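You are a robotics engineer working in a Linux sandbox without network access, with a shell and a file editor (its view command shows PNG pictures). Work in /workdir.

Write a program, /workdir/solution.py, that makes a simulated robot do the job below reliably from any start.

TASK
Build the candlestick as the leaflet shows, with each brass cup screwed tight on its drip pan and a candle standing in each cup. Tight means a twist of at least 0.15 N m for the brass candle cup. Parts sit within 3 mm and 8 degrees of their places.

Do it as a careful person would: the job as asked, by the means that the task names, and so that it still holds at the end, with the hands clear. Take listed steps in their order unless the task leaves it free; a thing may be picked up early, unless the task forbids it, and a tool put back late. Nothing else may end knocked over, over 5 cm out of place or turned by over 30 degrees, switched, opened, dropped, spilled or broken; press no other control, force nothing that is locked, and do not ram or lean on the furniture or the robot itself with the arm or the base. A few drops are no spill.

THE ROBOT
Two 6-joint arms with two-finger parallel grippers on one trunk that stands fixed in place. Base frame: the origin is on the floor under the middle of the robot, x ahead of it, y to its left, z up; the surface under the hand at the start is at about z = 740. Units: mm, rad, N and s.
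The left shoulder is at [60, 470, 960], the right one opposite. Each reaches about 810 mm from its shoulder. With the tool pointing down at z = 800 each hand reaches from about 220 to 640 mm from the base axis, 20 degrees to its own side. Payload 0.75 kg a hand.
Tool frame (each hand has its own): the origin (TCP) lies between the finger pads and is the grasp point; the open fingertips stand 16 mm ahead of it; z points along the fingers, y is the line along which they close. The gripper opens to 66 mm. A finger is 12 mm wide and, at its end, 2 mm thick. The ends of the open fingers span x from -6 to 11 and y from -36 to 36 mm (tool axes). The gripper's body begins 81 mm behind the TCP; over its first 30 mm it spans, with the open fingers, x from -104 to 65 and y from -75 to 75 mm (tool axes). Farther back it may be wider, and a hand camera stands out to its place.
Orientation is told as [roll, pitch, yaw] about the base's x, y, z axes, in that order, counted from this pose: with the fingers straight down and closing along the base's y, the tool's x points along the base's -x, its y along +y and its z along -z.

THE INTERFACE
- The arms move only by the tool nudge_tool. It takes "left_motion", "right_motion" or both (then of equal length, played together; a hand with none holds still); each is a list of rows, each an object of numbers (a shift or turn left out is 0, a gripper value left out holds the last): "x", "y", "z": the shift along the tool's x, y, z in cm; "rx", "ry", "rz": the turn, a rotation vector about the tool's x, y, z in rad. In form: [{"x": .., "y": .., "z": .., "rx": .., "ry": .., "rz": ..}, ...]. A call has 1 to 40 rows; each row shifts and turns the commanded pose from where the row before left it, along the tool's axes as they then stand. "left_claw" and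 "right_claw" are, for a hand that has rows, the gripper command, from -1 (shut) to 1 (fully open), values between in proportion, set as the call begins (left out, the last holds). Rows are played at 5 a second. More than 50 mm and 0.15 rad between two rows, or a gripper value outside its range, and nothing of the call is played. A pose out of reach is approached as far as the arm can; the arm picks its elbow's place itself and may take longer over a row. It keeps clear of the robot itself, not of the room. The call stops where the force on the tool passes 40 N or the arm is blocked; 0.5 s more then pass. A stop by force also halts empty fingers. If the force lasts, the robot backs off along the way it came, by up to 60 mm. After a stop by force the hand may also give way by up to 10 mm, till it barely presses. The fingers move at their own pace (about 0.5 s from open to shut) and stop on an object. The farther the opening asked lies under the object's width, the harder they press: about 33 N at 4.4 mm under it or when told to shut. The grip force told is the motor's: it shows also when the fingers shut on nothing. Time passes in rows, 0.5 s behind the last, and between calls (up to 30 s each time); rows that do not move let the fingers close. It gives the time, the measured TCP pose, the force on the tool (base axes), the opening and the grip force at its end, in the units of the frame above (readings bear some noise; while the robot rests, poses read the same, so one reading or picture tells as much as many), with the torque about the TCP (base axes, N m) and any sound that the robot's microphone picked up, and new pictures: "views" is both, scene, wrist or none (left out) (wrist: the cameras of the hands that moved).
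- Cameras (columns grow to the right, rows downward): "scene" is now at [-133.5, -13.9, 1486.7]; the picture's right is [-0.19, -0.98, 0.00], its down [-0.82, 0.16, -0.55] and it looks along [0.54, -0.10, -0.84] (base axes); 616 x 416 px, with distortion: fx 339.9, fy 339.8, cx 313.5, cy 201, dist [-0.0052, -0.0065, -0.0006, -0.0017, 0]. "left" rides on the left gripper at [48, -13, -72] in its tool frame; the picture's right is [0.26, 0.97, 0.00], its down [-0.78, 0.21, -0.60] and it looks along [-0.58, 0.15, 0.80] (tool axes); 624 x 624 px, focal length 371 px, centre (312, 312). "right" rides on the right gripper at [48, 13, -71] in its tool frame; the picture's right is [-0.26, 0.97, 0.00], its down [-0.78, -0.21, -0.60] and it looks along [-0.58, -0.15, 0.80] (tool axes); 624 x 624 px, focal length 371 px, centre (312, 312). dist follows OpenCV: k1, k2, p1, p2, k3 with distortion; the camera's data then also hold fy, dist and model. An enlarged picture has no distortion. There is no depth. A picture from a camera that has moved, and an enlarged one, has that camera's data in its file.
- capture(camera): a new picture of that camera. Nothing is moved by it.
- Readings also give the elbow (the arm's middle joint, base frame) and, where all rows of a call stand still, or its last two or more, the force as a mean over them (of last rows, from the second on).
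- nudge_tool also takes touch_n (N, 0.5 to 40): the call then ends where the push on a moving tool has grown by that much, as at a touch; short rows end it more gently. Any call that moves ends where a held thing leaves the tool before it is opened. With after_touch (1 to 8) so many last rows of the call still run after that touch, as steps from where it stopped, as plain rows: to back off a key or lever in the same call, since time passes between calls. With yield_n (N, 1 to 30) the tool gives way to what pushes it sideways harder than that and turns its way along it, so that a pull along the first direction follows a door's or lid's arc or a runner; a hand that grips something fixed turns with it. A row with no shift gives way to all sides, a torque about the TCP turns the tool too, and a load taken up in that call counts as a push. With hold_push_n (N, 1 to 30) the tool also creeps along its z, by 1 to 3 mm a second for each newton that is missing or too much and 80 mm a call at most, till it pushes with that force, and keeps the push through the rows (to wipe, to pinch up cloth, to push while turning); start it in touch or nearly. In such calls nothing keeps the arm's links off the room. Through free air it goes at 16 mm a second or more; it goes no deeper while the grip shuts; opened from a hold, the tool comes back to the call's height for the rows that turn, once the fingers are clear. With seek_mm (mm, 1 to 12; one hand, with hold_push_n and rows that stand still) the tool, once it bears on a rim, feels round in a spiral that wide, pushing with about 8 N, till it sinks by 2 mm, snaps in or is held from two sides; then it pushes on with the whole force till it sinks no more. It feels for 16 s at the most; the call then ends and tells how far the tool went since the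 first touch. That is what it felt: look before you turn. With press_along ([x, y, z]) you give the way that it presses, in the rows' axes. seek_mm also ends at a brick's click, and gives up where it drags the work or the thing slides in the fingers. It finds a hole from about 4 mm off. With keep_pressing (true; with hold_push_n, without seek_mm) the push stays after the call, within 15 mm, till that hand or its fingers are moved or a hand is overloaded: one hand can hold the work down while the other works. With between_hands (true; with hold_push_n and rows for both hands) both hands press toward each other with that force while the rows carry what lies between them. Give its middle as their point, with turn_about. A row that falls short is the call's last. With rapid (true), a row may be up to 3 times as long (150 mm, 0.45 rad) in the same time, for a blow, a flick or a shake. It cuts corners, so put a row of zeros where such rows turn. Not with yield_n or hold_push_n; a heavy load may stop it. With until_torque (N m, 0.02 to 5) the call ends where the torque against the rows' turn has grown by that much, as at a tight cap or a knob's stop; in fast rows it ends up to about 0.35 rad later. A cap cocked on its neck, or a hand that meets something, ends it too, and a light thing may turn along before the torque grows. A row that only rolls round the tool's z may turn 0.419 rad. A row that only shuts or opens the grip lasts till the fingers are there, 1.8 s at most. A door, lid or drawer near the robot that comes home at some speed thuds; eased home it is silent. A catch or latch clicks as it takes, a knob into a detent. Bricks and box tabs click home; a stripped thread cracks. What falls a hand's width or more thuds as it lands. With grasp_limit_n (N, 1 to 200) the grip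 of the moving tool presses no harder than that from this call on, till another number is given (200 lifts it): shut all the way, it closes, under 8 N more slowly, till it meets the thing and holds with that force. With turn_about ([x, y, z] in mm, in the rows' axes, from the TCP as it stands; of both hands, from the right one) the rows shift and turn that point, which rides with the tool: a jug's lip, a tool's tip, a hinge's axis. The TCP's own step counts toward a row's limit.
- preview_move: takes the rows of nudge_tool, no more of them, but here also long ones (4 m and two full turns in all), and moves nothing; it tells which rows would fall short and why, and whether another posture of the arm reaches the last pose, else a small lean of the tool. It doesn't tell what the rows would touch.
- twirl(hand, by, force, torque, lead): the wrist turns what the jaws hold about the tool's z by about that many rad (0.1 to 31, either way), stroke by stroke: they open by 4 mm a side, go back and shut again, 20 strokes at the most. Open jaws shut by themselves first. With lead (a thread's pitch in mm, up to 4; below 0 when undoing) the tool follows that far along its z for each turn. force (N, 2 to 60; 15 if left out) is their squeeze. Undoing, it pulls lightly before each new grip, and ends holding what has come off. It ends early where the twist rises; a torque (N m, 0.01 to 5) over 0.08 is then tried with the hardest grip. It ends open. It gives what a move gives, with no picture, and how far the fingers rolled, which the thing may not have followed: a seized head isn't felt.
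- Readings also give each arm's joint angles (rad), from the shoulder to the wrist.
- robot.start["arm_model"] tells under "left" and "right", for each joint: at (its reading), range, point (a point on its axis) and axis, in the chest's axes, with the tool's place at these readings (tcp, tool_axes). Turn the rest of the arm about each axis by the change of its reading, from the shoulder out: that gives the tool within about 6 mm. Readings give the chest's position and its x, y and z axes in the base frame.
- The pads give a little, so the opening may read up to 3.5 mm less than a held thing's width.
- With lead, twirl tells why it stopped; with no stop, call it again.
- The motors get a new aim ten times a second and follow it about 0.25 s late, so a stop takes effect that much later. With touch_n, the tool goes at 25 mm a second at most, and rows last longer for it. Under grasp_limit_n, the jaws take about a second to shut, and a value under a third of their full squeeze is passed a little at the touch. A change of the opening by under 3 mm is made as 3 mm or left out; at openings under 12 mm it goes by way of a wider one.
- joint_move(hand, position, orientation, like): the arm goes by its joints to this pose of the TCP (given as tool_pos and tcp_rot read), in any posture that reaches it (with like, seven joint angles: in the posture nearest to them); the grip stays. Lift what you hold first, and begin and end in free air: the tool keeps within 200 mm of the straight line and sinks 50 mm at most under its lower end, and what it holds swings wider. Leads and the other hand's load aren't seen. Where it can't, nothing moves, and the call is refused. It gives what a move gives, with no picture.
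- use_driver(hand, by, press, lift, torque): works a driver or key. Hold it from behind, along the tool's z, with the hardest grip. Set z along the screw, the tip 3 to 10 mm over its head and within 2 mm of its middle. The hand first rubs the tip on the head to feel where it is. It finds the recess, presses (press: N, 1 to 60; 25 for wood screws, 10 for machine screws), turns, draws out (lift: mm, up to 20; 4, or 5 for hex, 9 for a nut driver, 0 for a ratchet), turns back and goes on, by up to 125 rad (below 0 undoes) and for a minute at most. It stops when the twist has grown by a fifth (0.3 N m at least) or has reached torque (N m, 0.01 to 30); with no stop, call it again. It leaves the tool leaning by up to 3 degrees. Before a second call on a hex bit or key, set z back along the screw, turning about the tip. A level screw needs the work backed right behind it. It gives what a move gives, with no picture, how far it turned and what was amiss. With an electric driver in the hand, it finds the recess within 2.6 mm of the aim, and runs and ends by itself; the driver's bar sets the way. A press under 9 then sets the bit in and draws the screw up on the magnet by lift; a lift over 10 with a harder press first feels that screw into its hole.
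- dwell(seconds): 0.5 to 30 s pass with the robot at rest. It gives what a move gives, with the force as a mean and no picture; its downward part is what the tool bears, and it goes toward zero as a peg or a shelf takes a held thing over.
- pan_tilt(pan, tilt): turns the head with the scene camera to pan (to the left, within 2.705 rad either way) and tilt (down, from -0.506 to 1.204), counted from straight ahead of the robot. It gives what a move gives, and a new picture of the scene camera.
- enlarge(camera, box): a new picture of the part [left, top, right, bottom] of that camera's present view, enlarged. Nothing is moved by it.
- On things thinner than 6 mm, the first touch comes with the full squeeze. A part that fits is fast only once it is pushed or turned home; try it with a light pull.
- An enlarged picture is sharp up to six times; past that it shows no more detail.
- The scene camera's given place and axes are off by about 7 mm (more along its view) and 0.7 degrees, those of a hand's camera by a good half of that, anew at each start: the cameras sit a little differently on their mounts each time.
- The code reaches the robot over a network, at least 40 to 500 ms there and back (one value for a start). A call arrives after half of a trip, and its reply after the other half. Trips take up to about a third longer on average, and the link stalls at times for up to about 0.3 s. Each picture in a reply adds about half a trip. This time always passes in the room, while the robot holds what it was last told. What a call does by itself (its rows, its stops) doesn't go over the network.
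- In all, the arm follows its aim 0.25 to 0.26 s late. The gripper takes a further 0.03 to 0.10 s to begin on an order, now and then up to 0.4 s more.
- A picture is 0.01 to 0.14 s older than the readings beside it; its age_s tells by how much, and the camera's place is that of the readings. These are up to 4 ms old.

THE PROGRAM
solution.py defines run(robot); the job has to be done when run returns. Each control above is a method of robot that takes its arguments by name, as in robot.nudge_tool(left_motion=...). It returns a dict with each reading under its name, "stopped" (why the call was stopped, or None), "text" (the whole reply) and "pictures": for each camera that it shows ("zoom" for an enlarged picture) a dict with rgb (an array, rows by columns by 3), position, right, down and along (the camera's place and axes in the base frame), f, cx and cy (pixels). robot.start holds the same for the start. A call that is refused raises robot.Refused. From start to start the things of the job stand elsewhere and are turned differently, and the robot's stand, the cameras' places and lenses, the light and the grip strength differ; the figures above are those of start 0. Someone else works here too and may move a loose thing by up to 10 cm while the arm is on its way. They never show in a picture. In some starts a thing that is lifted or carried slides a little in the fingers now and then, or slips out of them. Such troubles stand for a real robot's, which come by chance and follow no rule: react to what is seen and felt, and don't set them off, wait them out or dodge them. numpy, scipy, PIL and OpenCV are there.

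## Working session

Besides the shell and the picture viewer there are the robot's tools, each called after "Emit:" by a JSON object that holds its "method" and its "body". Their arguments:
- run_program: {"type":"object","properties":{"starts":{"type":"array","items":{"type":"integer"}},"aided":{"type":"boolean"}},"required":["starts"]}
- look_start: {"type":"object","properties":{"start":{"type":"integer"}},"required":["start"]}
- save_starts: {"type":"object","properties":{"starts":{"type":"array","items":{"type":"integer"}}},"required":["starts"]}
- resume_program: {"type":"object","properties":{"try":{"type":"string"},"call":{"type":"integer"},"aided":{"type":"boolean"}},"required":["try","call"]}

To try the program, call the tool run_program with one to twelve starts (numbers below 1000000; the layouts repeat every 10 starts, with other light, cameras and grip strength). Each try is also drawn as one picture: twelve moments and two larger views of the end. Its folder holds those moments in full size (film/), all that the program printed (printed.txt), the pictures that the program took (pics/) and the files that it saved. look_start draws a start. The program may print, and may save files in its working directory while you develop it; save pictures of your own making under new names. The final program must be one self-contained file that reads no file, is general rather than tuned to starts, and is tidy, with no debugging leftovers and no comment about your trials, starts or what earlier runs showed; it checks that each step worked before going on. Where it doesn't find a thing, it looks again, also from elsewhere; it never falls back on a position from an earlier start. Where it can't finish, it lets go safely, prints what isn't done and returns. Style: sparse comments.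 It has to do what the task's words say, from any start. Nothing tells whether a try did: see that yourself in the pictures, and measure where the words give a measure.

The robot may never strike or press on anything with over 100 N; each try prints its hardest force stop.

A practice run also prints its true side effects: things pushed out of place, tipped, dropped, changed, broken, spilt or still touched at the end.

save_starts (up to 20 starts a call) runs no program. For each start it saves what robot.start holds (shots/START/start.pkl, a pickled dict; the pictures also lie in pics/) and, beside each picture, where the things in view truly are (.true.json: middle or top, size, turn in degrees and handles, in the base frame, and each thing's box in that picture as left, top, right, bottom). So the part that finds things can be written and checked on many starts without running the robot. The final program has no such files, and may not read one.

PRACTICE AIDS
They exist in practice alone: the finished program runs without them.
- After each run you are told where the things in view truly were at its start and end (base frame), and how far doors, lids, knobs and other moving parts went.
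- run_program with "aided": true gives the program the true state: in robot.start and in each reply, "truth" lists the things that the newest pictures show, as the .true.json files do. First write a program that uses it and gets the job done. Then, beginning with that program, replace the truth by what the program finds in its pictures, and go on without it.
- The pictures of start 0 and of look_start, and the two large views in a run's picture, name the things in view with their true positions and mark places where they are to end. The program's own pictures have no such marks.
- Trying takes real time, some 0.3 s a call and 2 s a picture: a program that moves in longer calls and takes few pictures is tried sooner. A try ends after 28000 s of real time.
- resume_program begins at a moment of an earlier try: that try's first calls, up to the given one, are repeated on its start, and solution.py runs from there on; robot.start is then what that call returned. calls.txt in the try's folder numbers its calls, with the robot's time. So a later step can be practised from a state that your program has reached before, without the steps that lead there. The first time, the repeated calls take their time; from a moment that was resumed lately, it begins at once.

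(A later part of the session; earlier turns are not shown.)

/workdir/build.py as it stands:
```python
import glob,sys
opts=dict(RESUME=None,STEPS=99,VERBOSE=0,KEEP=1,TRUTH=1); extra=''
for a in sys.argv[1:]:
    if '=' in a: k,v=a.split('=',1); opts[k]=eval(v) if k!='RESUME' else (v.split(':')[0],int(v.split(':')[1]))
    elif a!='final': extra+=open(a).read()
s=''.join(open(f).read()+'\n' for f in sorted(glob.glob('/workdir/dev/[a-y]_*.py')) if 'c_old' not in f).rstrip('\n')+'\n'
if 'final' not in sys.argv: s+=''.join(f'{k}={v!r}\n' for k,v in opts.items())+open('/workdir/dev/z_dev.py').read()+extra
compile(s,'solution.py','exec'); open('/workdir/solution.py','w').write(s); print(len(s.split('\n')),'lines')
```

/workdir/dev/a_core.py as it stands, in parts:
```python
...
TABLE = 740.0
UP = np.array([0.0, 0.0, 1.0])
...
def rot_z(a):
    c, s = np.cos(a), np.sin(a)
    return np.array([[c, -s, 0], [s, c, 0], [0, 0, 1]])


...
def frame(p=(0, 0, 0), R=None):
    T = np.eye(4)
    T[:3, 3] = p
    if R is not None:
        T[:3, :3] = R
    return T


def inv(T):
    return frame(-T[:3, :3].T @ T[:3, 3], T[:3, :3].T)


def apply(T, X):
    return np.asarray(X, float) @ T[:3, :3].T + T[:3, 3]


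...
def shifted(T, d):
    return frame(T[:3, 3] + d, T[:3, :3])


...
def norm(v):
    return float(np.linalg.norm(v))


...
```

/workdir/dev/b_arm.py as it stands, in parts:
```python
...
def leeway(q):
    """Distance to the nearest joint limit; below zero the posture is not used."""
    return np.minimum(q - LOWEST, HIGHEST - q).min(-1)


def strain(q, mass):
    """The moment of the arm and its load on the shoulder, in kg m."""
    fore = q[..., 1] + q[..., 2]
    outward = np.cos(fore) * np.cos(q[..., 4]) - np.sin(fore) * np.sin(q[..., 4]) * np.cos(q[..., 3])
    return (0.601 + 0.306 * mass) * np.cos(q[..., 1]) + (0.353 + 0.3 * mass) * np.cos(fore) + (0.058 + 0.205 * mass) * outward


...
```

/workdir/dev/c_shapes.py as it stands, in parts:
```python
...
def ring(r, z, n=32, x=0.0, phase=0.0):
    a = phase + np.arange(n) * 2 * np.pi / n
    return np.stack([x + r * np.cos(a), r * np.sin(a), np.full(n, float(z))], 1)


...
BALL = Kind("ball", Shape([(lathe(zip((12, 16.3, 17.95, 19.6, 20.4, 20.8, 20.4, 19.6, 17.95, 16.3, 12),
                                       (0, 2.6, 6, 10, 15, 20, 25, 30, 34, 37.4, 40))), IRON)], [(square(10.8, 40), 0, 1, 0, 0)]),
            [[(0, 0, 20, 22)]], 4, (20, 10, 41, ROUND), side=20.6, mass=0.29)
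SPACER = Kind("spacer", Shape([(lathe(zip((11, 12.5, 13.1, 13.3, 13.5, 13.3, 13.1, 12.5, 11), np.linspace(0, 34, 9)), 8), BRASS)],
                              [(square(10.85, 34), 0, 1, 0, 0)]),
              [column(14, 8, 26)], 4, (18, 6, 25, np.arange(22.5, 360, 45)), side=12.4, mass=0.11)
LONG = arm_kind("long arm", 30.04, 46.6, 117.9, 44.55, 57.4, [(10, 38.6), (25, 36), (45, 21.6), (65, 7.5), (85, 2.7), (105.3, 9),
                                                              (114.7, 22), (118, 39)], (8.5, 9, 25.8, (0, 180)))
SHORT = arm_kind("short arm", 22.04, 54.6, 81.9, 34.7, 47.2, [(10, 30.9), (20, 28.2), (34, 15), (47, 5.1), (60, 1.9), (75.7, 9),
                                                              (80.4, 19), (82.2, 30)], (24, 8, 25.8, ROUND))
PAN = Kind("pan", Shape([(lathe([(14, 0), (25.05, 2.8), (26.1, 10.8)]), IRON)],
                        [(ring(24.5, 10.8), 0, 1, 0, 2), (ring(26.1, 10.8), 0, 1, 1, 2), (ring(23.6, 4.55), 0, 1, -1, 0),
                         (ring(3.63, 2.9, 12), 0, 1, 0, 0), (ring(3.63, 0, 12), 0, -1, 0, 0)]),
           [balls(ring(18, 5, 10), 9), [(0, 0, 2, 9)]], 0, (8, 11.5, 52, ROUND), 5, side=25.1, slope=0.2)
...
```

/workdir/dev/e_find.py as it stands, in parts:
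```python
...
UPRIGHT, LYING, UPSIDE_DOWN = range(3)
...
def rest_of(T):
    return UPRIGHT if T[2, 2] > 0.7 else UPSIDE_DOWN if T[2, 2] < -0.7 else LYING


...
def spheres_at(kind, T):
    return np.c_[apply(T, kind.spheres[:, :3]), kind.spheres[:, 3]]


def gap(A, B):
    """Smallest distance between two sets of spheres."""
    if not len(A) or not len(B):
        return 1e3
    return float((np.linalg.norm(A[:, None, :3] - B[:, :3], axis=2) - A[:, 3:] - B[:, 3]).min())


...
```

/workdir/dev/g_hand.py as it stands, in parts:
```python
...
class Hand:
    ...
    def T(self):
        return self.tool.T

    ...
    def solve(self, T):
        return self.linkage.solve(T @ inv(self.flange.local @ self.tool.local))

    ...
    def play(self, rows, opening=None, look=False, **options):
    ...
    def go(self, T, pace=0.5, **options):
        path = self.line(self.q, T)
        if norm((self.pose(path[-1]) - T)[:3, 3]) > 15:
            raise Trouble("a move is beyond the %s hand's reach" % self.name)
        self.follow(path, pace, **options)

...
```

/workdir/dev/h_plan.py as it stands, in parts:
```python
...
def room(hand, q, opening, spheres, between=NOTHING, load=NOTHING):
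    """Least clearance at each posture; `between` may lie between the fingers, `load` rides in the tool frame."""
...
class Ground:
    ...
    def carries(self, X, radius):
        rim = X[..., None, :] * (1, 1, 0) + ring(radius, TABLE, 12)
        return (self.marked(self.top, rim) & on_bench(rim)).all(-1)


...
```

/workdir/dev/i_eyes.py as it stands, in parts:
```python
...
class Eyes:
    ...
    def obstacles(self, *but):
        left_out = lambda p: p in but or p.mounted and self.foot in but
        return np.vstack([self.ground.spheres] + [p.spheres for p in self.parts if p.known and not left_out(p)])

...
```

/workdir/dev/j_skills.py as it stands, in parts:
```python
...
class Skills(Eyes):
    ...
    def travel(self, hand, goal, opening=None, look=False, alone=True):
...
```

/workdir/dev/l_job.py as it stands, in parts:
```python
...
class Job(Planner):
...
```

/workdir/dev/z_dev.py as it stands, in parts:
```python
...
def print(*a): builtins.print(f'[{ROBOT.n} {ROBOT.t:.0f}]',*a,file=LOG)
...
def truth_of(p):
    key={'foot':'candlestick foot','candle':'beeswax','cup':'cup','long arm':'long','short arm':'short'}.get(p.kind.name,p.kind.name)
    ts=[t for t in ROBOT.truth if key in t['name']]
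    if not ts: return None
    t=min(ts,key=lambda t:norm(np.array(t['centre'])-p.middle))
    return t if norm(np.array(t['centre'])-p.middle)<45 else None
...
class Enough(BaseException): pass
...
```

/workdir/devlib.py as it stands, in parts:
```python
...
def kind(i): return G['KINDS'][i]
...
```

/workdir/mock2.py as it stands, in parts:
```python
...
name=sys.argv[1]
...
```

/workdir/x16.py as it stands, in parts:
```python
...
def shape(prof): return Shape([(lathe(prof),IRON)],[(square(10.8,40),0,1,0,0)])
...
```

```bash
cd /workdir && cat dev/z_dev.py; cat mk.sh; (time ./mk.sh "0 1 2 3 4" "5 6 7 8 9") 2>&1 | tail -30 | cut -c1-200
```

```text
# ================= DEV =================
import sys, os, time, pickle, traceback, builtins
sys.path.insert(0,'/workdir')
import devlib, resource
T0=time.time()
devlib.G=globals()
np.set_printoptions(suppress=True,linewidth=200,precision=1)
LOG=open('log.txt','w',buffering=1)
def print(*a): builtins.print(f'[{ROBOT.n} {ROBOT.t:.0f}]',*a,file=LOG)
class Proxy:
    def __init__(s,r): s.r=r; s.start=r.start; s.Refused=r.Refused; s.n=RESUME[1] if RESUME else 0; s.t=r.start.get('time_s',0); s.truth=r.start.get('truth',[])
    def __getattr__(s,name):
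        f=getattr(s.r,name)
        def call(**k):
            r=f(**k); s.n+=1; s.t=r.get('time_s',s.t)
            if r.get('truth'): s.truth=r['truth']
            usual=('_mean force','_tool_pos','_tcp_rot','_ft_force','_wrist_torque','_gripper_width','_grip_force','_joint angles','_elbow','chest ','head pan','time_s','stops so far','joints allow a turn','picture','torque grew')
            extra=[l for l in r['text'].split('\n') if l and not any(u in l.split(':')[0] or u in('picture','torque grew') and u in l for u in usual)]
            if extra and name not in('enlarge','capture','pan_tilt'): print('  TEXT',name,' | '.join(extra)[:500])
            return r
        return call
def truth_of(p):
    key={'foot':'candlestick foot','candle':'beeswax','cup':'cup','long arm':'long','short arm':'short'}.get(p.kind.name,p.kind.name)
    ts=[t for t in ROBOT.truth if key in t['name']]
    if not ts: return None
    t=min(ts,key=lambda t:norm(np.array(t['centre'])-p.middle))
    return t if norm(np.array(t['centre'])-p.middle)<45 else None
def overlay(job,hand,name):
    v=job.view; img=(255*(v.rgb/255.)**0.7).astype(np.uint8)
    for p,f in job.fits.items():
        line=Outline(v,[(p.kind.shape,f.T)]+overlapping(v,p.kind.shape,f.T,job.bodies(hand.camera,p)),1,5)
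        for q in line.uv: cv2.circle(img,(int(q[0]*16),int(q[1]*16)),14,(0,255,0) if f.believed else (255,0,0),-1,cv2.LINE_AA,4)
    cv2.putText(img,name,(4,16),0,.6,(255,255,0),2); cv2.imwrite(f'o{name}.jpg',img[...,::-1])
def wrap_method(cls,name,after=None,before=None):
    f=getattr(cls,name)
    def g(self,*a,**k):
        if before: before(self,*a,**k)
        r=f(self,*a,**k)
        if after: after(self,r,*a,**k)
        return r
    setattr(cls,name,g)
def before_look(job,hand,*sought):
    job.prior={p:inv(hand.T)@p.T for p in sought}
    pic=hand.reply.get('pictures',{}).get(hand.name)
    if KEEP and pic is not None:
        h,g=job.__dict__.pop('view',None),job.ground; job.ground=None; job.fits=None; w=job.wide; job.wide=None
        other=[(o,o.reply) for o in job.hands if o is not hand]
        for o,r in other: o.reply={k:v for k,v in r.items() if k!='pictures'}
        devlib.save((job,hand,sought),f'k{ROBOT.n}.pkl'); job.ground=g; job.wide=w
def after_look(job,r,hand,*sought):
    out=[]
    for p,f in job.fits.items():
        s=f"{p.kind.name[:3]}{f.share:.2f}{'' if f.believed else '!'}"
        if p in sought:
            d=untwist(inv(job.prior[p])@inv(hand.T)@p.T); R=p.T[:3,:3]; s+=f"/{f.count} d{R@d[:3]} r{np.degrees(R@d[3:])}"
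            t=truth_of(p)
            if t and TRUTH: s+=f" e{p.middle-t['centre']}"+(f"y{np.degrees(wrap(heading(p.T[:3,0])-np.radians(t['yaw']),2*np.pi/p.kind.symmetry)):.0f}" if p.kind.symmetry else '')+(f"t{t['tilt']}" if t['tilt'] not in(0,90) else '')
        out.append(s)
    print('  look',hand.name[0],' '.join(out)); overlay(job,hand,str(ROBOT.n))
wrap_method(Eyes,'look',after_look,before_look)
MOVES=open('moves.txt','w',buffering=1)
def before_follow(h,*a,**k): h.q0=h.q.copy(); h.side0=h.side.copy()
def after_follow(h,r,path,pace=1,opening=None,look=False,free=True):
    if free: builtins.print(HANDS.index(h.name),KINDS.index(h.held.kind) if h.held else -1,pace,*h.side0,*h.side,*np.r_[h.q0,h.q,backward(h.name,h.command),path[-1]].round(5),file=MOVES)
    if VERBOSE:
        d=untwist(inv(h.pose(np.array(path[-1])))@h.T); print('    mv',h.name[0],h.T[:3,3],'miss',h.T[:3,:3]@d[:3],'F',np.array(h.reply[h.name+'_ft_force']),'w',h.width,'' if free else 'contact')
wrap_method(Hand,'follow',after_follow,before_follow)
wrap_method(Hand,'grip',lambda h,r,*a,**k:print('  grip',a[0],'->',r,h.reply[h.name+'_grip_force']))
def before_sink(h,point,target,*a,**k): h.dbg=[target-apply(h.T,point)]; h.dbgp=(point,target)
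STEPF=open('steps.txt','w',buffering=1)
def before_step(h,dq,**k): h.q0=h.q.copy(); h.side0=h.side.copy(); h.u0=backward(h.name,h.command)
def after_step(h,r,dq,**k):
    builtins.print(ROBOT.n,HANDS.index(h.name),KINDS.index(h.held.kind) if h.held else -1,*h.side0,*h.side,*np.r_[h.q0,h.q,h.u0,backward(h.name,h.command),dq].round(5),file=STEPF)
    if getattr(h,'dbgp',None): h.dbg.append(h.dbgp[1]-apply(h.T,h.dbgp[0]))
def after_sink(h,r,*a,**k): print('  sink',r,' '.join('%.1f,%.1f,%.1f'%tuple(-m) for m in h.dbg),'Fz',h.reply[h.name+'_ft_force'][2]); h.dbgp=None
wrap_method(Hand,'sink',after_sink,before_sink); wrap_method(Hand,'step',after_step,before_step)
wrap_method(Skills,'pick',None,lambda j,h,p,g,*a:print('PICK',h.name,p.kind.name,'rest',rest_of(p.T),p.middle,'open',g.opening,'tilt',round(np.degrees(np.arccos(np.clip(-(p.T@g.G)[2,2],-1,1)))),'q',h.solve(p.T@g.G)))
wrap_method(Hand,'roll',lambda h,r,a,*x,**k:print('  roll',round(a,2),'->',h.q[5].round(2),'M',round(h.felt_twist(),2),(h.reply['stopped'] or '')[:12]))
wrap_method(Skills,'screw_on',None,lambda j,h,s,sp:print('SCREW',s.T[:3,3]))
wrap_method(Skills,'set_down',None,lambda j,h,g:print('DOWN',g[:3,3],'rest',rest_of(g)))
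wrap_method(Skills,'fit_on',None,lambda j,h,s,sp:print('FIT',s.kind.name,s.T[:3,3]))
wrap_method(Slot,'offset',lambda s,r,p:print('  offset',r))
wrap_method(Hand,'anchor',lambda h,r:print('  ANCHOR',r))
wrap_method(Skills,'settle',lambda j,r,h,s:print('  seated',(lambda e:(e[:3],np.degrees(e[3:])))(untwist(inv(s.local)@s.part.local))))
wrap_method(Job,'inspect',None,lambda j,s:print('INSPECT',s.kind.name,s.T[:3,3]))
wrap_method(Job,'recover',None,lambda j,h:print('RECOVER',h.name,h.held and h.held.kind.name))
wrap_method(Job,'peer',None,lambda j,X,*a,**k:print('PEER',X,a))
wrap_method(Planner,'rehearse',lambda j,r,site,*a,**k:print('  rehearse',site[:2,3],round(np.degrees(heading(site[:3,0]))),round(r,0),f'cpu {time.process_time():.0f}'))
wrap_method(Eyes,'check_fingers',lambda j,r,h,v:print('  fingers',r,inv(h.camera.local)[:3,3]))
wrap_method(Job,'choose_site',lambda j,r:print('SITE',j.site[:2,3],round(np.degrees(heading(j.site[:3,0])))))
wrap_method(Job,'calibrate',lambda j,r,h:print('  bias',1000*h.linkage.bias[:6],h.linkage.bias[6:],'flange',h.flange.local[:3,3]))
wrap_method(Eyes,'adopt',lambda j,r,*a,**k:print('  adopt: unknown',[p.kind.name for p in j.parts if not p.known]))
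def after_overview(job,v): cv2.imwrite(f's{ROBOT.n}.jpg',v.rgb[...,::-1]); pickle.dump((v.rgb,v.f,v.c,v.T),open(f's{ROBOT.n}.pkl','wb'))
wrap_method(Eyes,'overview',after_overview)
def true_yaws():
    t={x['name']:x for x in ROBOT.truth}; f=t.get('candlestick foot')
    if not f: return 'no foot'
    pans=[np.array(x['centre'])-f['centre'] for x in ROBOT.truth if 'pan' in x['name']]
    ends=lambda z:[p for p in pans if abs(p[2]-z)<4]
    fine=['%.1f'%wrap(np.degrees(heading(e[0]-e[1]))-f['yaw'],90) if len(e)==2 else '-' for e in (ends(2),ends(50))]
    return f"foot {f['yaw']} {f['centre'][:2]} "+' '.join(n[:5]+'%.0f'%wrap(t[n]['yaw']-f['yaw'],90) for n in ('iron ball','long candle arm','brass spacer','short candle arm') if n in t)+' pans '+' '.join(fine)
wrap_method(Skills,'look_at_arm',lambda j,r,h,c:print('  ARM skews %.1f %.1f foot %.1f'%tuple(np.degrees([j.slots[2].skew(),j.slots[4].skew(),heading(j.foot.T[:3,0])])),j.foot.T[:2,3],'TRUE',true_yaws()))
wrap_method(Skills,'push',None,lambda j,h,c,s,**k:print('PUSH',h.name,c.carrier.kind.name,round(np.degrees(s),1)))
wrap_method(Skills,'square_arms',None,lambda j:print('SQUARE gaps',j.sweep_gap(1),j.sweep_gap(-1)))
class Enough(BaseException): pass
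def checkpoint(job):
    job.view=job.fits=None
    for h in job.hands: h.reply={k:v for k,v in h.reply.items() if k!='pictures'}
    job.wide._layers=None; devlib.save(job,f'c{ROBOT.n}.pkl'); print('STEP',f'cpu {time.process_time():.0f} wall {time.time()-T0:.0f} rss {resource.getrusage(0).ru_maxrss//1024}')
    job.steps=getattr(job,'steps',0)+1
    if job.steps>STEPS: raise Enough()
wrap_method(Job,'step',None,checkpoint)
def run(robot):
    global ROBOT
    ROBOT=Proxy(robot); job=None
    try:
        try:
            if RESUME:
                job=devlib.load(f'/workdir/runs/{RESUME[0]}/c{RESUME[1]}.pkl'); job.steps=0
                for h in job.hands: h.__dict__.setdefault('short',False)
                for k,v in dict(top_cup=job.slots[-6],squarings=0,square=False).items(): job.__dict__.setdefault(k,v)
            else:
                job=Job(ROBOT); job.begin()
            main(job)
        except Trouble as e: print('Stopping:',e)
        job.finish()
    except Enough: pass
    except BaseException:
        print(traceback.format_exc()[-1200:])
    builtins.print('calls',ROBOT.n,'cpu',round(time.process_time()),'undone',sum(not s.done for s in job.slots))
def main(job): job.work()
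export OMP_NUM_THREADS=1 OPENBLAS_NUM_THREADS=1
(O=mock_a.png timeout 570 python3 mock.py $1 > mock_a.txt 2>&1 & O=mock_b.png timeout 570 python3 mock.py $2 > mock_b.txt 2>&1; wait); cat mock_a.txt mock_b.txt
0 OK 28 site [330. -50.] cpu 51 sim 1511 lee 0.02 168 171 158 - - - - - - 166 - - - - - - - - - - - - - - 78
1 OK 31 site [360.  50.] cpu 35 sim 1637 lee 0.06 - 202 - 208 - 205 206 200 79
2 OK 32 site [315.  -0.] cpu 70 sim 1730 lee 0.08 - 199 - - 203 - - - 199 199 - - - - - - - 201 75
3 OK 32 site [360. -25.] cpu 32 sim 1670 lee 0.03 215 - 202 201 - - 206 - 210 100
4 OK 31 site [330. -25.] cpu 35 sim 1666 lee 0.03 180 187 180 - - - - - - - - - - 185 - - - - - - - - - - 76
5 OK 33 site [330. -50.] cpu 90 sim 1745 lee 0.06 206 203 193 - - - - - - - - - - - - - - - - - - - 86
6 OK 27 site [360.  50.] cpu 26 sim 1558 lee -0.03 150 - 159 157 149 - - - 152 77
7 OK 31 site [330.   0.] cpu 65 sim 1699 lee 0.02 178 175 177 181 - - - - - - - - - - - - - - - - - - - - 79
8 OK 32 site [360. -25.] cpu 26 sim 1690 lee -0.06 219 216 - - 219 222 221 78
9 OK 28 site [330. -75.] cpu 13 sim 1555 lee -0.03 162 163 160 154 - 161 81

real	3m45.358s
user	7m17.986s
sys	0m1.994s
```

```bash
cd /workdir && cat dev/g_hand.py dev/h_plan.py; grep -a INJECT runs/*/log.txt | cut -c1-100 | head
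```

```text
# ---------------------------------------------------------------- moving a hand

class Trouble(Exception):
    """A step did not go as planned."""


SLACK = variances(0.3, 0.3, 0.3, 0.0012, 0.0012, 0.0012)


class Hand:
    """Plays joint paths as rows, with the joints' friction fed forward."""

    def __init__(self, robot, belief, name):
        self.robot, self.name, self.held, self.strength = robot, name, None, STRENGTH
        self.linkage = Linkage(belief, name)
        self.flange = Node(belief, self.linkage, frame((2.7, 0, 0)), variances(1.5, 1.5, 1.5, 0.005, 0.005, 0.005))
        self.tool = Node(belief, self.flange, np.eye(4), SLACK)
        self.command = read_pose(robot.start, name)
        mount = inv(self.command @ self.flange.local) @ View.of(robot.start["pictures"][name]).T
        self.camera = Node(belief, self.tool, mount, variances(5, 5, 7, 0.006, 0.006, 0.006))
        self.side, self.trim, self.opening, self.short, self.dragging = np.zeros(6), np.zeros(6), 66.0, False, False
        self.read(robot.start)

    def read(self, reply):
        self.reply, self.width = reply, reply[self.name + "_gripper_width"]
        q = backward(self.name, read_pose(reply, self.name))
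        self.tool.forget(np.exp(-norm(q - self.q) / 0.6), SLACK)
        self.linkage.q = q

    @property
    def q(self):
        return self.linkage.q

    @property
    def T(self):
        return self.tool.T

    def pose(self, q):
        return self.linkage.pose(q) @ self.flange.local @ self.tool.local

    def solve(self, T):
        return self.linkage.solve(T @ inv(self.flange.local @ self.tool.local))

    def posture(self, T, near=None):
        """Joint angles for the tool frame; at the joints' limits the tool leans rather than miss its place."""
        q = self.solve(T)
        low, high = LOWEST - STRETCH, HIGHEST + STRETCH
        if ((low < q) & (q < high)).all() and (near is None or np.abs(q - near).max() < 0.5):
            return q
        near = np.clip(q, LOWEST, HIGHEST) if near is None else near
        miss = lambda u: np.r_[untwist(inv(T) @ self.pose(u)) * (1, 1, 1, 60, 60, 60), 6 * (u - near)]
        return least_squares(miss, near, bounds=(np.minimum(low, near - 1e-6), np.maximum(high, near + 1e-6))).x

    def lead(self, q, side):
        """How far the command has to lead each joint while it goes up (side 1) or down (side 0)."""
        reach = UPPER * np.cos(q[1]) + FORE * np.cos(q[1] + q[2])
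        leads = np.array([[-2.3, -3 - 0.085 * reach, -13.5, -2.5, -4, -3], [2.3, 1.5, 1.5, 2.5, 1, 3]]) / 1000
        return leads[0] + side * (leads[1] - leads[0]) + self.trim

    def timed(self, path, pace):
        """The joint path cut into rows, eased at both ends."""
        path = np.vstack([self.q] + list(path))
        dense = np.vstack([np.linspace(a, b, int(np.abs(b - a).max() / 0.05) + 2) for a, b in zip(path, path[1:])])
        T = forward(self.name, dense)
        turn = np.linalg.norm(np.diff(T[:, :3, :3], axis=0), axis=(1, 2)) / np.sqrt(2)
        effort = np.maximum(np.linalg.norm(np.diff(T[:, :3, 3], axis=0), axis=1) / 42, turn / 0.135)
        effort = np.maximum(effort, np.abs(np.diff(dense, axis=0)).max(1) / 0.17) / pace
        if self.held:
            reserve = np.maximum(self.strength + 0.04 - strain(dense[1:], self.grasp.mass), 0.03)
            effort = np.maximum(effort, -2 * np.diff(dense[:, 1]) / reserve)
        total = np.r_[0, np.cumsum(effort + 1e-9)]
        steps = np.ones(int(total[-1] + 0.8) + 1)
        steps[0] *= 0.6
        steps[-1] *= 0.3
        at = np.cumsum(steps) * total[-1] / steps.sum()
        return np.stack([np.interp(at, total, dense[:, j]) for j in range(6)], 1)

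    def rows_to(self, T):
        move = untwist(inv(self.command) @ T)
        count, rows, start = int(max(norm(move[:3]) / 49, norm(move[3:]) / 0.148)) + 1, [], self.command
        for k in range(1, count + 1):
            following = blend(start, T, k / count)
            d = untwist(inv(self.command) @ following) * [0.1, 0.1, 0.1, 1, 1, 1]
            rows.append(dict(zip(("x", "y", "z", "rx", "ry", "rz"), map(float, d))))
            self.command = following
        return rows

    def play(self, rows, opening=None, look=False, **options):
        self.opening = self.opening if opening is None else float(np.clip(opening, 0, 66))
        for first in range(0, len(rows), 40):
            views = {"views": "wrist"} if look and first + 40 >= len(rows) else {}
            self.read(self.robot.nudge_tool(**{self.name + "_motion": rows[first:first + 40],
                                               self.name + "_claw": self.opening / 33 - 1}, **views, **options))
            stopped, self.short = self.reply["stopped"], "out of reach" in self.reply["text"]
            if stopped:
                self.command = read_pose(self.reply, self.name)
                return stopped
            if self.short:
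                return self.anchor()

    def anchor(self):
        """After rows that fell short the commanded pose is not known; a move by the joints sets it anew."""
        for q in (self.q + self.lead(self.q, self.side), self.q):
            self.command = forward(self.name, q)
            angles = Rotation.from_matrix(self.command[:3, :3] @ DOWNWARD).as_euler("xyz")
            with suppress(self.robot.Refused):
                self.read(self.robot.joint_move(hand=self.name, position=self.command[:3, 3].tolist(), orientation=angles.tolist(),
                                                like=self.reply[self.name + "_joint angles"]))
                return self.reply["stopped"]

    def follow(self, path, pace=1.0, opening=None, look=False, free=True):
        """Goes through the joint path; in free air, what is missed at its end trims the leads."""
        u, last, moved, rows = backward(self.name, self.command), self.q, np.zeros(6, bool), []
        for q in self.timed(path, pace):
            going = np.abs(q - last) > 4e-4
            self.side, last = np.where(going, q > last, self.side), np.where(going, q, last)
            moved |= going
            rows += self.rows_to(forward(self.name, np.where(moved, q + self.lead(q, self.side), u)))
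        stopped = self.play(rows + [{"z": 0.0}] * (2 if look else 1), opening, look)
        if stopped:
            raise Trouble("the %s hand was stopped: %s" % (self.name, stopped))
        if self.short:
            if norm((self.pose(q) - self.T)[:3, 3]) > 12:
                raise Trouble("the %s hand fell short of its goal" % self.name)
            return
        if look and np.abs(q - self.q).max() > 0.04:
            self.play([{"z": 0.0}] * 2, look=True)
        if free:
            self.trim = np.clip(self.trim + moved * np.clip(q - self.q, -0.03, 0.03), -0.06, 0.06)

    def line(self, q, B):
        """Joint path of a straight move of the tool, from the posture q."""
        A, path = self.pose(q), [q]
        count = int(max(norm(B[:3, 3] - A[:3, 3]) / 12, norm(rot_log(A[:3, :3].T @ B[:3, :3])) / 0.08)) + 1
        for k in range(1, count + 1):
            path.append(self.posture(blend(A, B, k / count), path[-1]))
        return np.array(path[1:])

    def go(self, T, pace=0.5, **options):
        path = self.line(self.q, T)
        if norm((self.pose(path[-1]) - T)[:3, 3]) > 15:
            raise Trouble("a move is beyond the %s hand's reach" % self.name)
        self.follow(path, pace, **options)

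    def grip(self, opening, look=False):
        self.play([{"z": 0.0}] * 3, opening, look)
        return self.width

    def ease(self):
        """Takes back the part of the command that presses on something."""
        self.play(self.rows_to(forward(self.name, self.q + self.lead(self.q, self.side))) + [{"z": 0.0}])

    def step(self, dq, look=False):
        """A short move of the joints, on top of the present command; a shoulder that is to rest is held amid its friction."""
        side = np.where(np.abs(dq) > 3e-4, dq > 0, np.r_[self.side[0], 0.5, self.side[2:]])
        u = backward(self.name, self.command) + dq + self.lead(self.q, side) - self.lead(self.q, self.side)
        if side[1] > self.side[1]:
            u[1] = min(u[1], self.q[1] + dq[1] + 0.008)
        self.side = side
        start, end = self.command, forward(self.name, u)
        rows = self.rows_to(blend(start, end, 0.6)) + self.rows_to(end)
        if self.play(rows + [{"z": 0.0}], look=look):
            raise Trouble("the %s hand was stopped: %s" % (self.name, self.reply["stopped"]))

    def descent(self, point, down, sideways):
        """The joint step that lowers a point of the tool and shifts it; the big joints are not reversed for a little."""
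        dq = self.posture(shifted(self.T, -down * UP), self.q) - self.q
        J = ((self.pose(self.q + 1e-5 * np.eye(6)) - self.T) @ np.r_[point, 1])[:, :3].T / 1e-5
        weights = np.array([0.2, 0, 0, 1, 1, 0])
        for j in (1, 2):
            if (dq[j] > 0) != self.side[j] and abs(J[2, j] * dq[j]) < 0.45 * down:
                dq[3 - j] += np.clip(dq[j] * J[2, j] / J[2, 3 - j], -0.005, 0.005)
                dq[j] = 0
                break
        miss, J = sideways[:2] - J[:2] @ dq, J[:2] * weights
        return dq + np.clip(J.T @ np.linalg.solve(J @ J.T + 100 * np.eye(2), miss) * weights, -0.02, 0.02)

    def sink(self, point, target, stride=3.5, within=None, give=8.0):
        """Lowers a point of the tool to the target in short steps, steering if `within` is given; false if it is held up."""
        lag = 0.0
        for _ in range(int(1.3 * (apply(self.T, point) - target)[2] / stride) + 5):
            miss = target - apply(self.T, point)
            if miss[2] > -0.8 and (within is None or norm(miss[:2]) < within):
                break
            down = -miss[2] / np.ceil((-miss[2] - 0.79) / stride) if miss[2] <= -0.8 else 0.0
            self.step(self.descent(point, down, miss * (0.8 if within else 0)))
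            lag = max(0.0, 0.85 * lag + down + (apply(self.T, point) - target)[2] + miss[2])
            if lag > give:
                return False
        return True

    def roll(self, angle, pace=1.0, rest=0, **options):
        """Turns the last joint alone."""
        count = int(abs(angle) / (0.41 * pace)) + 1
        self.command = self.command @ frame(R=rot_z(angle))
        self.side[5] = angle > 0
        self.play([{"rz": float(angle / count)}] * count + [{"z": 0.0}] * rest, **options)

    def felt_twist(self):
        return -float(np.dot(self.reply[self.name + "_wrist_torque"], read_pose(self.reply, self.name)[:3, 2]))

# ---------------------------------------------------------------- room around the gripper

# Boxes in the tool frame: x from, x to, half width (for the fingers: beyond their inner face), z from, z to, whether it widens backwards.
FINGERS = np.array([(-5, 5, 1.5, -40, 16, 1), (-31, 21, 32, -80, -40, 0)])
BODY = np.array([(-33, 30, 76, -106, -78, 0), (-108, -30, 28, -140, -95, 0), (26, 64, 30, -100, -64, 0), (-42, 42, 42, -245, -100, 0)])
PLATFORM_FRONT, PLATFORM_TOP = 178.0, 862.0
NOTHING = np.zeros((0, 4))


def flat_gaps(X, spheres):
    """Distance seen from above between points and spheres."""
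    return np.linalg.norm(X[..., None, :2] - spheres[:, :2], axis=-1) - spheres[:, 3]


def box_gap(G, boxes, spheres):
    """For each tool frame, the least distance between the boxes and the spheres."""
    low, high = G[:, :3, 3].min(0) - (260, 260, 90), G[:, :3, 3].max(0) + (260, 260, 300)
    spheres = spheres[((spheres[:, :3] > low) & (spheres[:, :3] < high)).all(1)].astype(np.float32)
    if not len(spheres):
        return np.full(len(G), 99.0)
    G = G.astype(np.float32)
    x, y, z = (G[:, :3, :3].transpose(0, 2, 1) @ (spheres[:, :3].T - G[:, :3, 3:])).transpose(1, 0, 2)
    y, least = np.abs(y), np.float32(1e6)
    for x0, x1, half, z0, z1, widens in boxes.astype(np.float32):
        level = np.clip(z, z0, z1)
        if widens:
            x0, x1, half = x0 - 0.346 * (z1 - level), x1 + 0.209 * (z1 - level), half + 0.407 * (z1 - level)
        least = np.minimum(least, ((x - np.clip(x, x0, x1)) ** 2 + np.maximum(y - half, 0) ** 2) * (1 - 0.14 * widens) + (z - level) ** 2)
    return (np.sqrt(least) - spheres[:, 3]).min(1).astype(float)


def room(hand, q, opening, spheres, between=NOTHING, load=NOTHING):
    """Least clearance at each posture; `between` may lie between the fingers, `load` rides in the tool frame."""
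    G = hand.pose(q)
    boxes = np.vstack([FINGERS + (0, 0, opening / 2, 0, 0, 0), BODY])
    X = G[:, :3, :3] @ np.vstack([grid(b[:2], (-b[2], b[2]), b[3:5]) for b in boxes[1:]]).T + G[:, :3, 3:]
    elbow, wrist, _ = links(hand.name, q + hand.linkage.bias[:6])
    gaps = [box_gap(G, boxes, spheres), box_gap(G, BODY, between), 1.5 * (X[:, 2].min(1) - TABLE),
            np.maximum(X[:, 0] - PLATFORM_FRONT, X[:, 2] - PLATFORM_TOP).min(1),
            np.maximum(wrist[:, 0] - PLATFORM_FRONT - 14, wrist[:, 2] - PLATFORM_TOP - 75)]
    tall = np.vstack([spheres, between])
    tall = tall[tall[:, 2] + tall[:, 3] > min(wrist[:, 2].min(), elbow[:, 2].min()) - 80]
    if len(tall):
        along, offset = (elbow - wrist)[:, None] / FORE, tall[:, :3] - wrist[:, None]
        offset = offset - along * np.clip((offset * along).sum(2, keepdims=True), 0, FORE)
        gaps.append((np.linalg.norm(offset, axis=2) - tall[:, 3] - 45).min(1))
    if len(load):
        for_each = [np.c_[apply(T, load[:, :3]), load[:, 3]] for T in G]
        gaps.append([min(gap(L, spheres[np.abs(spheres[:, :3] - L[0, :3]).max(1) < 190]), (L[:, 2] - L[:, 3]).min() - TABLE + 8) for L in for_each])
    return np.min(gaps, 0)


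def raised(hand, T, level):
    """The tool frame lifted to that height, and drawn in where the arm is too short."""
    T = shifted(T, UP * max(level - T[2, 3], 0))
    w = T[:3, 3] - WRIST * T[:3, 2] - SHOULDER[hand.name]
    excess = norm(w[:2]) - np.sqrt(max(592 ** 2 - w[2] ** 2, 1e4))
    return shifted(T, -max(excess, 0) * unit(w * (1, 1, 0))) if T[2, 3] <= level + 1 else T


def route(hand, goal, opening, spheres, load=NOTHING):
    """The lowest joint path to the goal that keeps clear of the spheres; at a cramped place it begins or ends with a step aside."""
    end, best, still = hand.posture(goal), (-1e9, None), np.zeros(3)
    back = lambda T: T[:3, 2] * (-110, -110, 0)
    for aside, short in [(step, still) for step in (still, *ring(20, 0, 8), back(hand.T))] + [(still, back(goal))]:
        start, near = shifted(hand.T, aside), shifted(goal, short)
        first = hand.line(hand.q, start) if aside.any() else [hand.q]
        last = hand.line(end, near)[::-1] if short.any() else [end]
        for level in (0, 835, 865, 900, 940, 990, 1050, 1110):
            if 0 < level < min(start[2, 3], goal[2, 3]) + 5:
                continue
            up = hand.line(first[-1], raised(hand, start, level)) if level else first[-1:]
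            down = hand.line(last[0], raised(hand, near, level))[::-1] if level else last[:1]
            across = np.linspace(up[-1], down[0], int(np.abs(up[-1] - down[0]).max() / 0.035) + 2)
            path = np.vstack([hand.q, first, up, across, down, last, end])
            X = hand.pose(path)[:, :3, 3]
            gaps = room(hand, path, opening, spheres, load=load)
            needed = np.minimum.reduce([np.full(len(X), 20.0), gaps[0] - 2 + 0.25 * np.linalg.norm(X - X[0], axis=1),
                                        gaps[-1] - 2 + 0.25 * np.linalg.norm(X - X[-1], axis=1)])
            spare = min((gaps - needed).min(), 200 * (leeway(path).min() - min(leeway(path[[0, -1]]).min(), 0) + 0.06))
            if spare >= 0:
                return path
            best = max(best, (spare - 3 * (aside + short).any(), path), key=lambda b: b[0])
        if best[0] > -3:
            break
    if best[0] < -10:
        raise Trouble("no free way for the %s hand" % hand.name)
    return best[1]


class Ground:
    """Where the table is bare, and spheres over whatever else stands on it, from the scene camera's view."""
    STEP = 14.0

    def __init__(self, view, colours, bodies):
        covered = view.silhouette(bodies)
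        bare = cv2.morphologyEx(colours.bare.astype(np.uint8), cv2.MORPH_OPEN, np.ones((3, 3), np.uint8))
        _, labels, sizes, _ = cv2.connectedComponentsWithStats(bare, connectivity=4)
        self.top = np.zeros_like(bare)
        cv2.fillConvexPoly(self.top, cv2.convexHull(cv2.findNonZero(np.uint8(labels == 1 + sizes[1:, 4].argmax()))), 1)
        near = cv2.dilate(covered, np.ones((7, 7), np.uint8)) | cv2.dilate(covered, np.ones((41, 41), np.uint8)) & ~colours.coloured
        inner = cv2.erode(self.top, np.ones((13, 13), np.uint8)) > 0
        clutter = (near == 0) & (bare == 0) & (inner | colours.coloured & (colours.light > 0.6))
        rims = cv2.morphologyEx(np.log(colours.light + 0.1), cv2.MORPH_GRADIENT, np.ones((3, 3), np.uint8)) > 0.12
        rims &= (cv2.erode(self.top, np.ones((21, 21), np.uint8)) > 0) & (cv2.dilate(covered, np.ones((61, 61), np.uint8)) == 0)
        rims &= cv2.dilate(np.uint8(clutter & (colours.coloured | (colours.light < 0.3))), np.ones((15, 15), np.uint8)) == 0
        clutter |= cv2.morphologyEx(np.uint8(rims), cv2.MORPH_CLOSE, np.ones((45, 45), np.uint8)) > 0
        clutter = cv2.morphologyEx(np.uint8(clutter), cv2.MORPH_OPEN, np.ones((5, 5), np.uint8))
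        self.clutter = cv2.morphologyEx(clutter, cv2.MORPH_CLOSE, np.ones((9, 9), np.uint8))
        self.view = View(self.top[..., None], view.f, *view.c, view.T)
        self.cells = np.stack(np.meshgrid(*[np.arange(a, b, self.STEP) for a, b in BENCH.T], [TABLE], indexing="ij"), -1)[:, :, 0]
        self.refresh(view.T)

    def marked(self, mask, X):
        uv = np.clip(np.round(self.view.project(X)).astype(int), 0, (self.view.w - 1, self.view.h - 1))
        return mask[uv[..., 1], uv[..., 0]] > 0

    def cluttered(self, X):
        return self.marked(self.clutter, X)

    def refresh(self, camera, parts=NOTHING):
        """Sets up the spheres for the camera's place as now believed, but not where known parts lie."""
        self.view.T = camera
        above = self.cells[:, :, None] + UP * np.array([2, 8, 14, 21, 28, 35])[:, None]
        height = 7 * np.cumprod(self.cluttered(above), 2).sum(2) * (flat_gaps(self.cells, parts).min(-1, initial=99) > 11)
        self.spheres = balls(self.cells[height > 0] + UP * (height[height > 0, None] - 7), 7)

    def block(self, X):
        cv2.circle(self.clutter, tuple(int(c) for c in self.view.project(X * (1, 1, 0) + UP * (TABLE + 5))), 22, 1, -1)

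    def carries(self, X, radius):
        rim = X[..., None, :] * (1, 1, 0) + ring(radius, TABLE, 12)
        return (self.marked(self.top, rim) & on_bench(rim)).all(-1)


# ---------------------------------------------------------------- grasps

Grasp = namedtuple("Grasp", "G point width opening mass")


class Grasps:
    """Tool frames in the part's own frame; grasps of one family differ only by a turn that leaves the part the same."""

    def __init__(self, kind, spins, leans, heights, ahead, width, margin, roll=0.0, x=0.0, mass=None):
        self.width, self.opening, self.mass, self.x = width, min(width + margin, 66), mass or kind.mass, x
        table = grid(spins, sorted({s * lean for lean in leans for s in (1, -1)}), heights)
        R = turns(2, np.radians(table[:, 0])) @ turns(1, np.radians(table[:, 1])) @ DOWNWARD @ rot_z(roll)
        G = frames(UP * table[:, 2:] + (x, 0, 0) - ahead * R[..., 2], R)
        clear = box_gap(G, BODY, kind.spheres) > 5
        self.G, self.table = G[clear], table[clear]

    def __getitem__(self, i):
        return Grasp(self.G[i], np.array([self.x, 0, self.table[i, 2]]), self.width, self.opening, self.mass)

    @lru_cache(None)
    def families(self, symmetry):
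        keys = np.c_[self.table[:, 0] % (360 / symmetry) if symmetry else 0 * self.table[:, 0], self.table[:, 1:]]
        return np.unique(keys, axis=0, return_inverse=True)[1].ravel()


@lru_cache(None)
def grasp_sets(kind, rest):
    """The usual grasps, then those for far or cramped places."""
    height, ahead, width, spins = kind.grip
    if kind is FOOT:
        return [Grasps(kind, spins, (20, 28, 36, 44, 50), (60, 75, 90), ahead, width, 26)]
    if rest == UPRIGHT:
        fine = np.arange(0, 360, 7.5) if len(spins) > 8 else np.add.outer(spins, (-7, 0, 7)).ravel()
        heights = (height, height + {CANDLE: 8, CUP: 4, SPACER: 5}.get(kind, 0))
        return [Grasps(kind, spins, (0, 10, 20, 28, 36, 44, 50, 56), [height], ahead, width, 17),
                Grasps(kind, fine, (0, 6, 12, 18, 24, 29) + tuple(range(33, 61, 3)), set(heights), ahead, width, 10)]
    if rest == UPSIDE_DOWN:
        return [Grasps(kind, spins, (124, 130, 136), [min(kind.height / 2, kind.height - 8.4)], ahead, width, 17)]
    spins, ahead = spins if kind.symmetry == 2 else ROUND, max(ahead, 21.3 - kind.side)
    sets = [Grasps(kind, spins, (44, 50, 56, 62, 75, 90, 105, 120), [height], ahead, width, 17),
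            Grasps(kind, spins, range(48, 140, 6), (0.7 * height, height, 1.17 * height), ahead, width, 9)]
    if kind in (CUP, SPACER):
        sets.append(Grasps(kind, range(0, 360, 6), [90], [kind.height / 2], ahead, kind.height, 12, np.pi / 2))
    elif kind in (LONG, SHORT):
        sets.append(Grasps(kind, np.add.outer((90, 270), range(-36, 37, 6)).ravel(), [90], [kind.hub / 2], 10, kind.hub, 15, np.pi / 2))
    return sets[2 * (kind is LONG):]


def rate(hand, G, grasp, spheres, hover, between=NOTHING, wanted=True, lenience=0.0, lifting=True):
    """Cost of working at each tool frame, coming from `hover` away; infinite where it can't be done."""
    cost = np.full(len(G), np.inf)
    tilt = np.arccos(np.clip(-G[:, 2, 2], -1, 1))
    tips = G[:, 2, 3] - TABLE - np.abs(G[:, 2, :3]) @ (5, grasp.opening / 2, 16) + 2 * lenience
    index = np.flatnonzero(wanted & (tilt < 1.1 + lenience) & (np.abs(G[:, 2, 1]) < 0.2 + 0.05 * lenience) & (tips > 1))
    G, tilt = G[index], tilt[index]
    q, above = hand.solve(G), hand.solve(frames(G[:, :3, 3] + np.broadcast_to(hover, (len(cost), 3))[index], G[:, :3, :3]))
    spare, excess = np.minimum(leeway(q), leeway(above)) + 0.012 * lenience, lifting * strain(q, grasp.mass) - hand.strength
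    ok = (spare > 0) & (np.abs(q - above).max(1) < 0.8 + lenience) & (excess < 0)
    if ok.any():
        gaps = room(hand, np.vstack([q[ok], above[ok]]), grasp.opening, spheres, between).reshape(2, -1).min(0) + 2 * lenience
        glance = np.arccos(np.clip(0.58 * G[ok, 2, 0] - 0.8 * G[ok, 2, 2], -1, 1))
        cost[index[ok]] = np.where(gaps > min(0.26 * (grasp.opening - grasp.width), 4.5), (tilt[ok] / 0.7) ** 2 + 0.04 / (spare[ok] + 0.03)
                                   + 2 * np.maximum(glance - 0.65, 0) ** 2 + (10 / np.maximum(gaps, 2)) ** 1.5
                                   + 30 * np.maximum(excess[ok] + 0.05, 0), np.inf)
    return cost


def overload(hand, G, grasp):
    """How much nearer to the shoulder the part should be, for the arm to lift it with ease."""
    excess = strain(hand.solve(G), grasp.mass) - hand.strength
    return np.where(excess > -0.025, (excess + 0.05) / STRAIN_PER_MM, 0)


def best_pair(first, second, families):
    """The cheapest two grasps of one family: their cost and their indices."""
    least = np.full(families.max() + 1, np.inf)
    np.minimum.at(least, families, second)
    i = (first + least[families]).argmin()
    return first[i] + least[families[i]], i, np.where(families == families[i], second, np.inf).argmin()
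runs/037_start50/log.txt:[821 1526] INJECT 0 [ 416.1 -269.2  809.2]
runs/037_start51/log.txt:[973 2183] INJECT 1 [ 331.  -119.6  919. ]
runs/037_start52/log.txt:[892 1824] INJECT 0 [ 482.6 -283.2  811.3]
runs/037_start53/log.txt:[850 1596] INJECT 1 [ 444.4 -253.7  896.2]
runs/037_start54/log.txt:[833 1830] INJECT 0 [ 388.4 -300.1  809.7]
runs/037_start56/log.txt:[791 1797] INJECT 0 [416.3 253.8 811.3]
runs/037_start57/log.txt:[878 2067] INJECT 1 [ 423.3 -125.2  969.1]
runs/037_start58/log.txt:[874 1809] INJECT 0 [ 447.9 -315.2  810.4]
```

```bash
cd /workdir && cp x_inject.py x_inject_candle.py && cat > x_inject.py <<'EOF'
# practice only: topple parts on purpose, to exercise the recovery
import re
NUMBER=int(re.findall(r'\d+',os.getcwd())[-1]) if re.findall(r'\d+',os.getcwd()) else 0
TODO=[[LONG,PAN],[BALL,SHORT],[LONG,SPACER],[SHORT,PAN],[BALL,LONG,PAN],[SPACER,SHORT,PAN]][NUMBER%6]
def topple(job,h):
    p=h.held; T=p.T; options=[]
    axis=T[:3,0] if p.kind in (LONG,SHORT) else h.T[:3,1]
    load=spheres_at(p.kind,p.local); obst=job.obstacles(p)
    for deg in {LONG:(48,40),SHORT:(48,40),BALL:(70,60),SPACER:(60,50),PAN:(135,120,105)}[p.kind]:
      for sign in (1,-1):
        for yaw in (0,0.4,-0.4,0.8,-0.8):
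          for d in [np.zeros(3)]+list(ring(45,0,6)):
            R=rot_z(yaw)@Rotation.from_rotvec(axis*sign*np.radians(deg)).as_matrix()
            N=frame(p.middle+d)@frame(R=R)@frame(-p.middle)@T
            N=shifted(N,UP*(TABLE+6-(apply(N,p.kind.shape.V)[:,2]).min()))
            for up in (0,15,30,50,80,110):
                G=shifted(N,up*UP)@inv(p.local); q=h.solve(G)
                if leeway(q)>0.05 and strain(q,h.grasp.mass)<h.strength and room(h,np.array([q,h.solve(shifted(G,50*UP))]),66,obst).min()>7 and leeway(h.solve(shifted(G,50*UP)))>0.02:
                    S=spheres_at(p.kind,N)
                    if gap(S,obst)>8 and job.ground.carries(S[:,:3],40).all():
                        options.append((up/10+abs(yaw)+norm(d)/45-deg/20-min(gap(S,obst),40)/20,G,deg,up))
                    break
    if not options: print('INJECT none for',p.kind.name); return False
    _,G,deg,up=min(options,key=lambda o:o[0])
    job.travel(h,shifted(G,25*UP)); h.go(G); print('INJECT',p.kind.name,deg,up,p.middle)
    h.play([{"z":0.0}]*5,66); h.go(shifted(G,50*UP)); h.play([{"z":0.0}]*3,0,look=True)
    t=truth_of(p); print('INJECTED',[(x['name'],x['centre'],x['tilt'],x['yaw']) for x in ROBOT.truth if p.kind.name.split()[0] in x['name']])
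    return True
_pick=Skills.pick
def pick(job,h,p,g,dragging):
    r=_pick(job,h,p,g,dragging)
    if r and not dragging and p.kind in TODO and rest_of(p.T)==UPRIGHT and next(s for s in job.slots if not s.done).kind is p.kind:
        if topple(job,h): TODO.remove(p.kind)
    return r
Skills.pick=pick
_step=Job.step
def step(job):
    if all(s.done for s in job.slots[:10]): print('PANS DONE',[(x['name'][:9],x['centre'][2]) for x in ROBOT.truth if 'cup' not in x['name'] and 'wax' not in x['name']]); raise Enough()
    return _step(job)
Job.step=step
EOF
cat mock2.py | head -70; python3 build.py STEPS=200 VERBOSE=0 KEEP=0 TRUTH=1 x_inject.py
```

```text
exec(open('mock.py').read().split("if __name__")[0])
# parts fall over at the moment they are first picked (n-th time)
def topple(job,part,rng):
    k=part.kind; X=part.middle
    for t in range(200):
        rest=UPSIDE_DOWN if k is PAN else LYING; side=rng.choice([0,np.pi])
        yaw=yaw_of(part.T)+side+rng.normal(0,.2+t/100) if k.symmetry==2 else rng.uniform(0,7)
        T=resting(k,rest,X+rng.normal(0,10+t/3,3)+25*flat(yaw+np.pi/2)*(k.symmetry==2),yaw); S=spheres_at(k,T)
        if gap(S,job.obstacles(part))>0 and job.ground.carries(S[:,:3],1).mean()>.9: part.lay(T,1,.01); return
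class M2(Mock):
    def carry_out(s,move):
        k=move.part.kind
        if k is s.victim and rest_of(move.part.T)==UPRIGHT and not s.fell and (move.slot or s.early):
            topple(s,move.part,s.rng); s.fell=move.part; s.at=len(s.log); s.where=np.r_[move.part.middle[:2],np.degrees(yaw_of(move.part.T))].round(); return
        super().carry_out(move)
name=sys.argv[1]
for a in sys.argv[2:]:
    s=int(a); job=make(s%10); job.__class__=M2; job.victim=globals()[name]; job.fell=None; job.rng=np.random.default_rng(s); job.early=s>=10; job.at=0; job.where=None
    f=f'/workdir/det/site{s%10}.npy'
    if os.path.exists(f): job.site=np.load(f)
    else: job.choose_site(); np.save(f,job.site)
    t0=time.time()
    try:
        for i in range(60):
            job.step()
            if job.fell and job.fell.mounted: break
        res='OK'
    except Trouble as e: res='FAIL '+str(e); cv2.imwrite(f'f_{name}{s}.png',topview(job))
    print(name,s,res,job.where,f'cpu {time.time()-t0:.0f}',' '.join(job.log[job.at:][:6]),flush=True)
2861 lines
```

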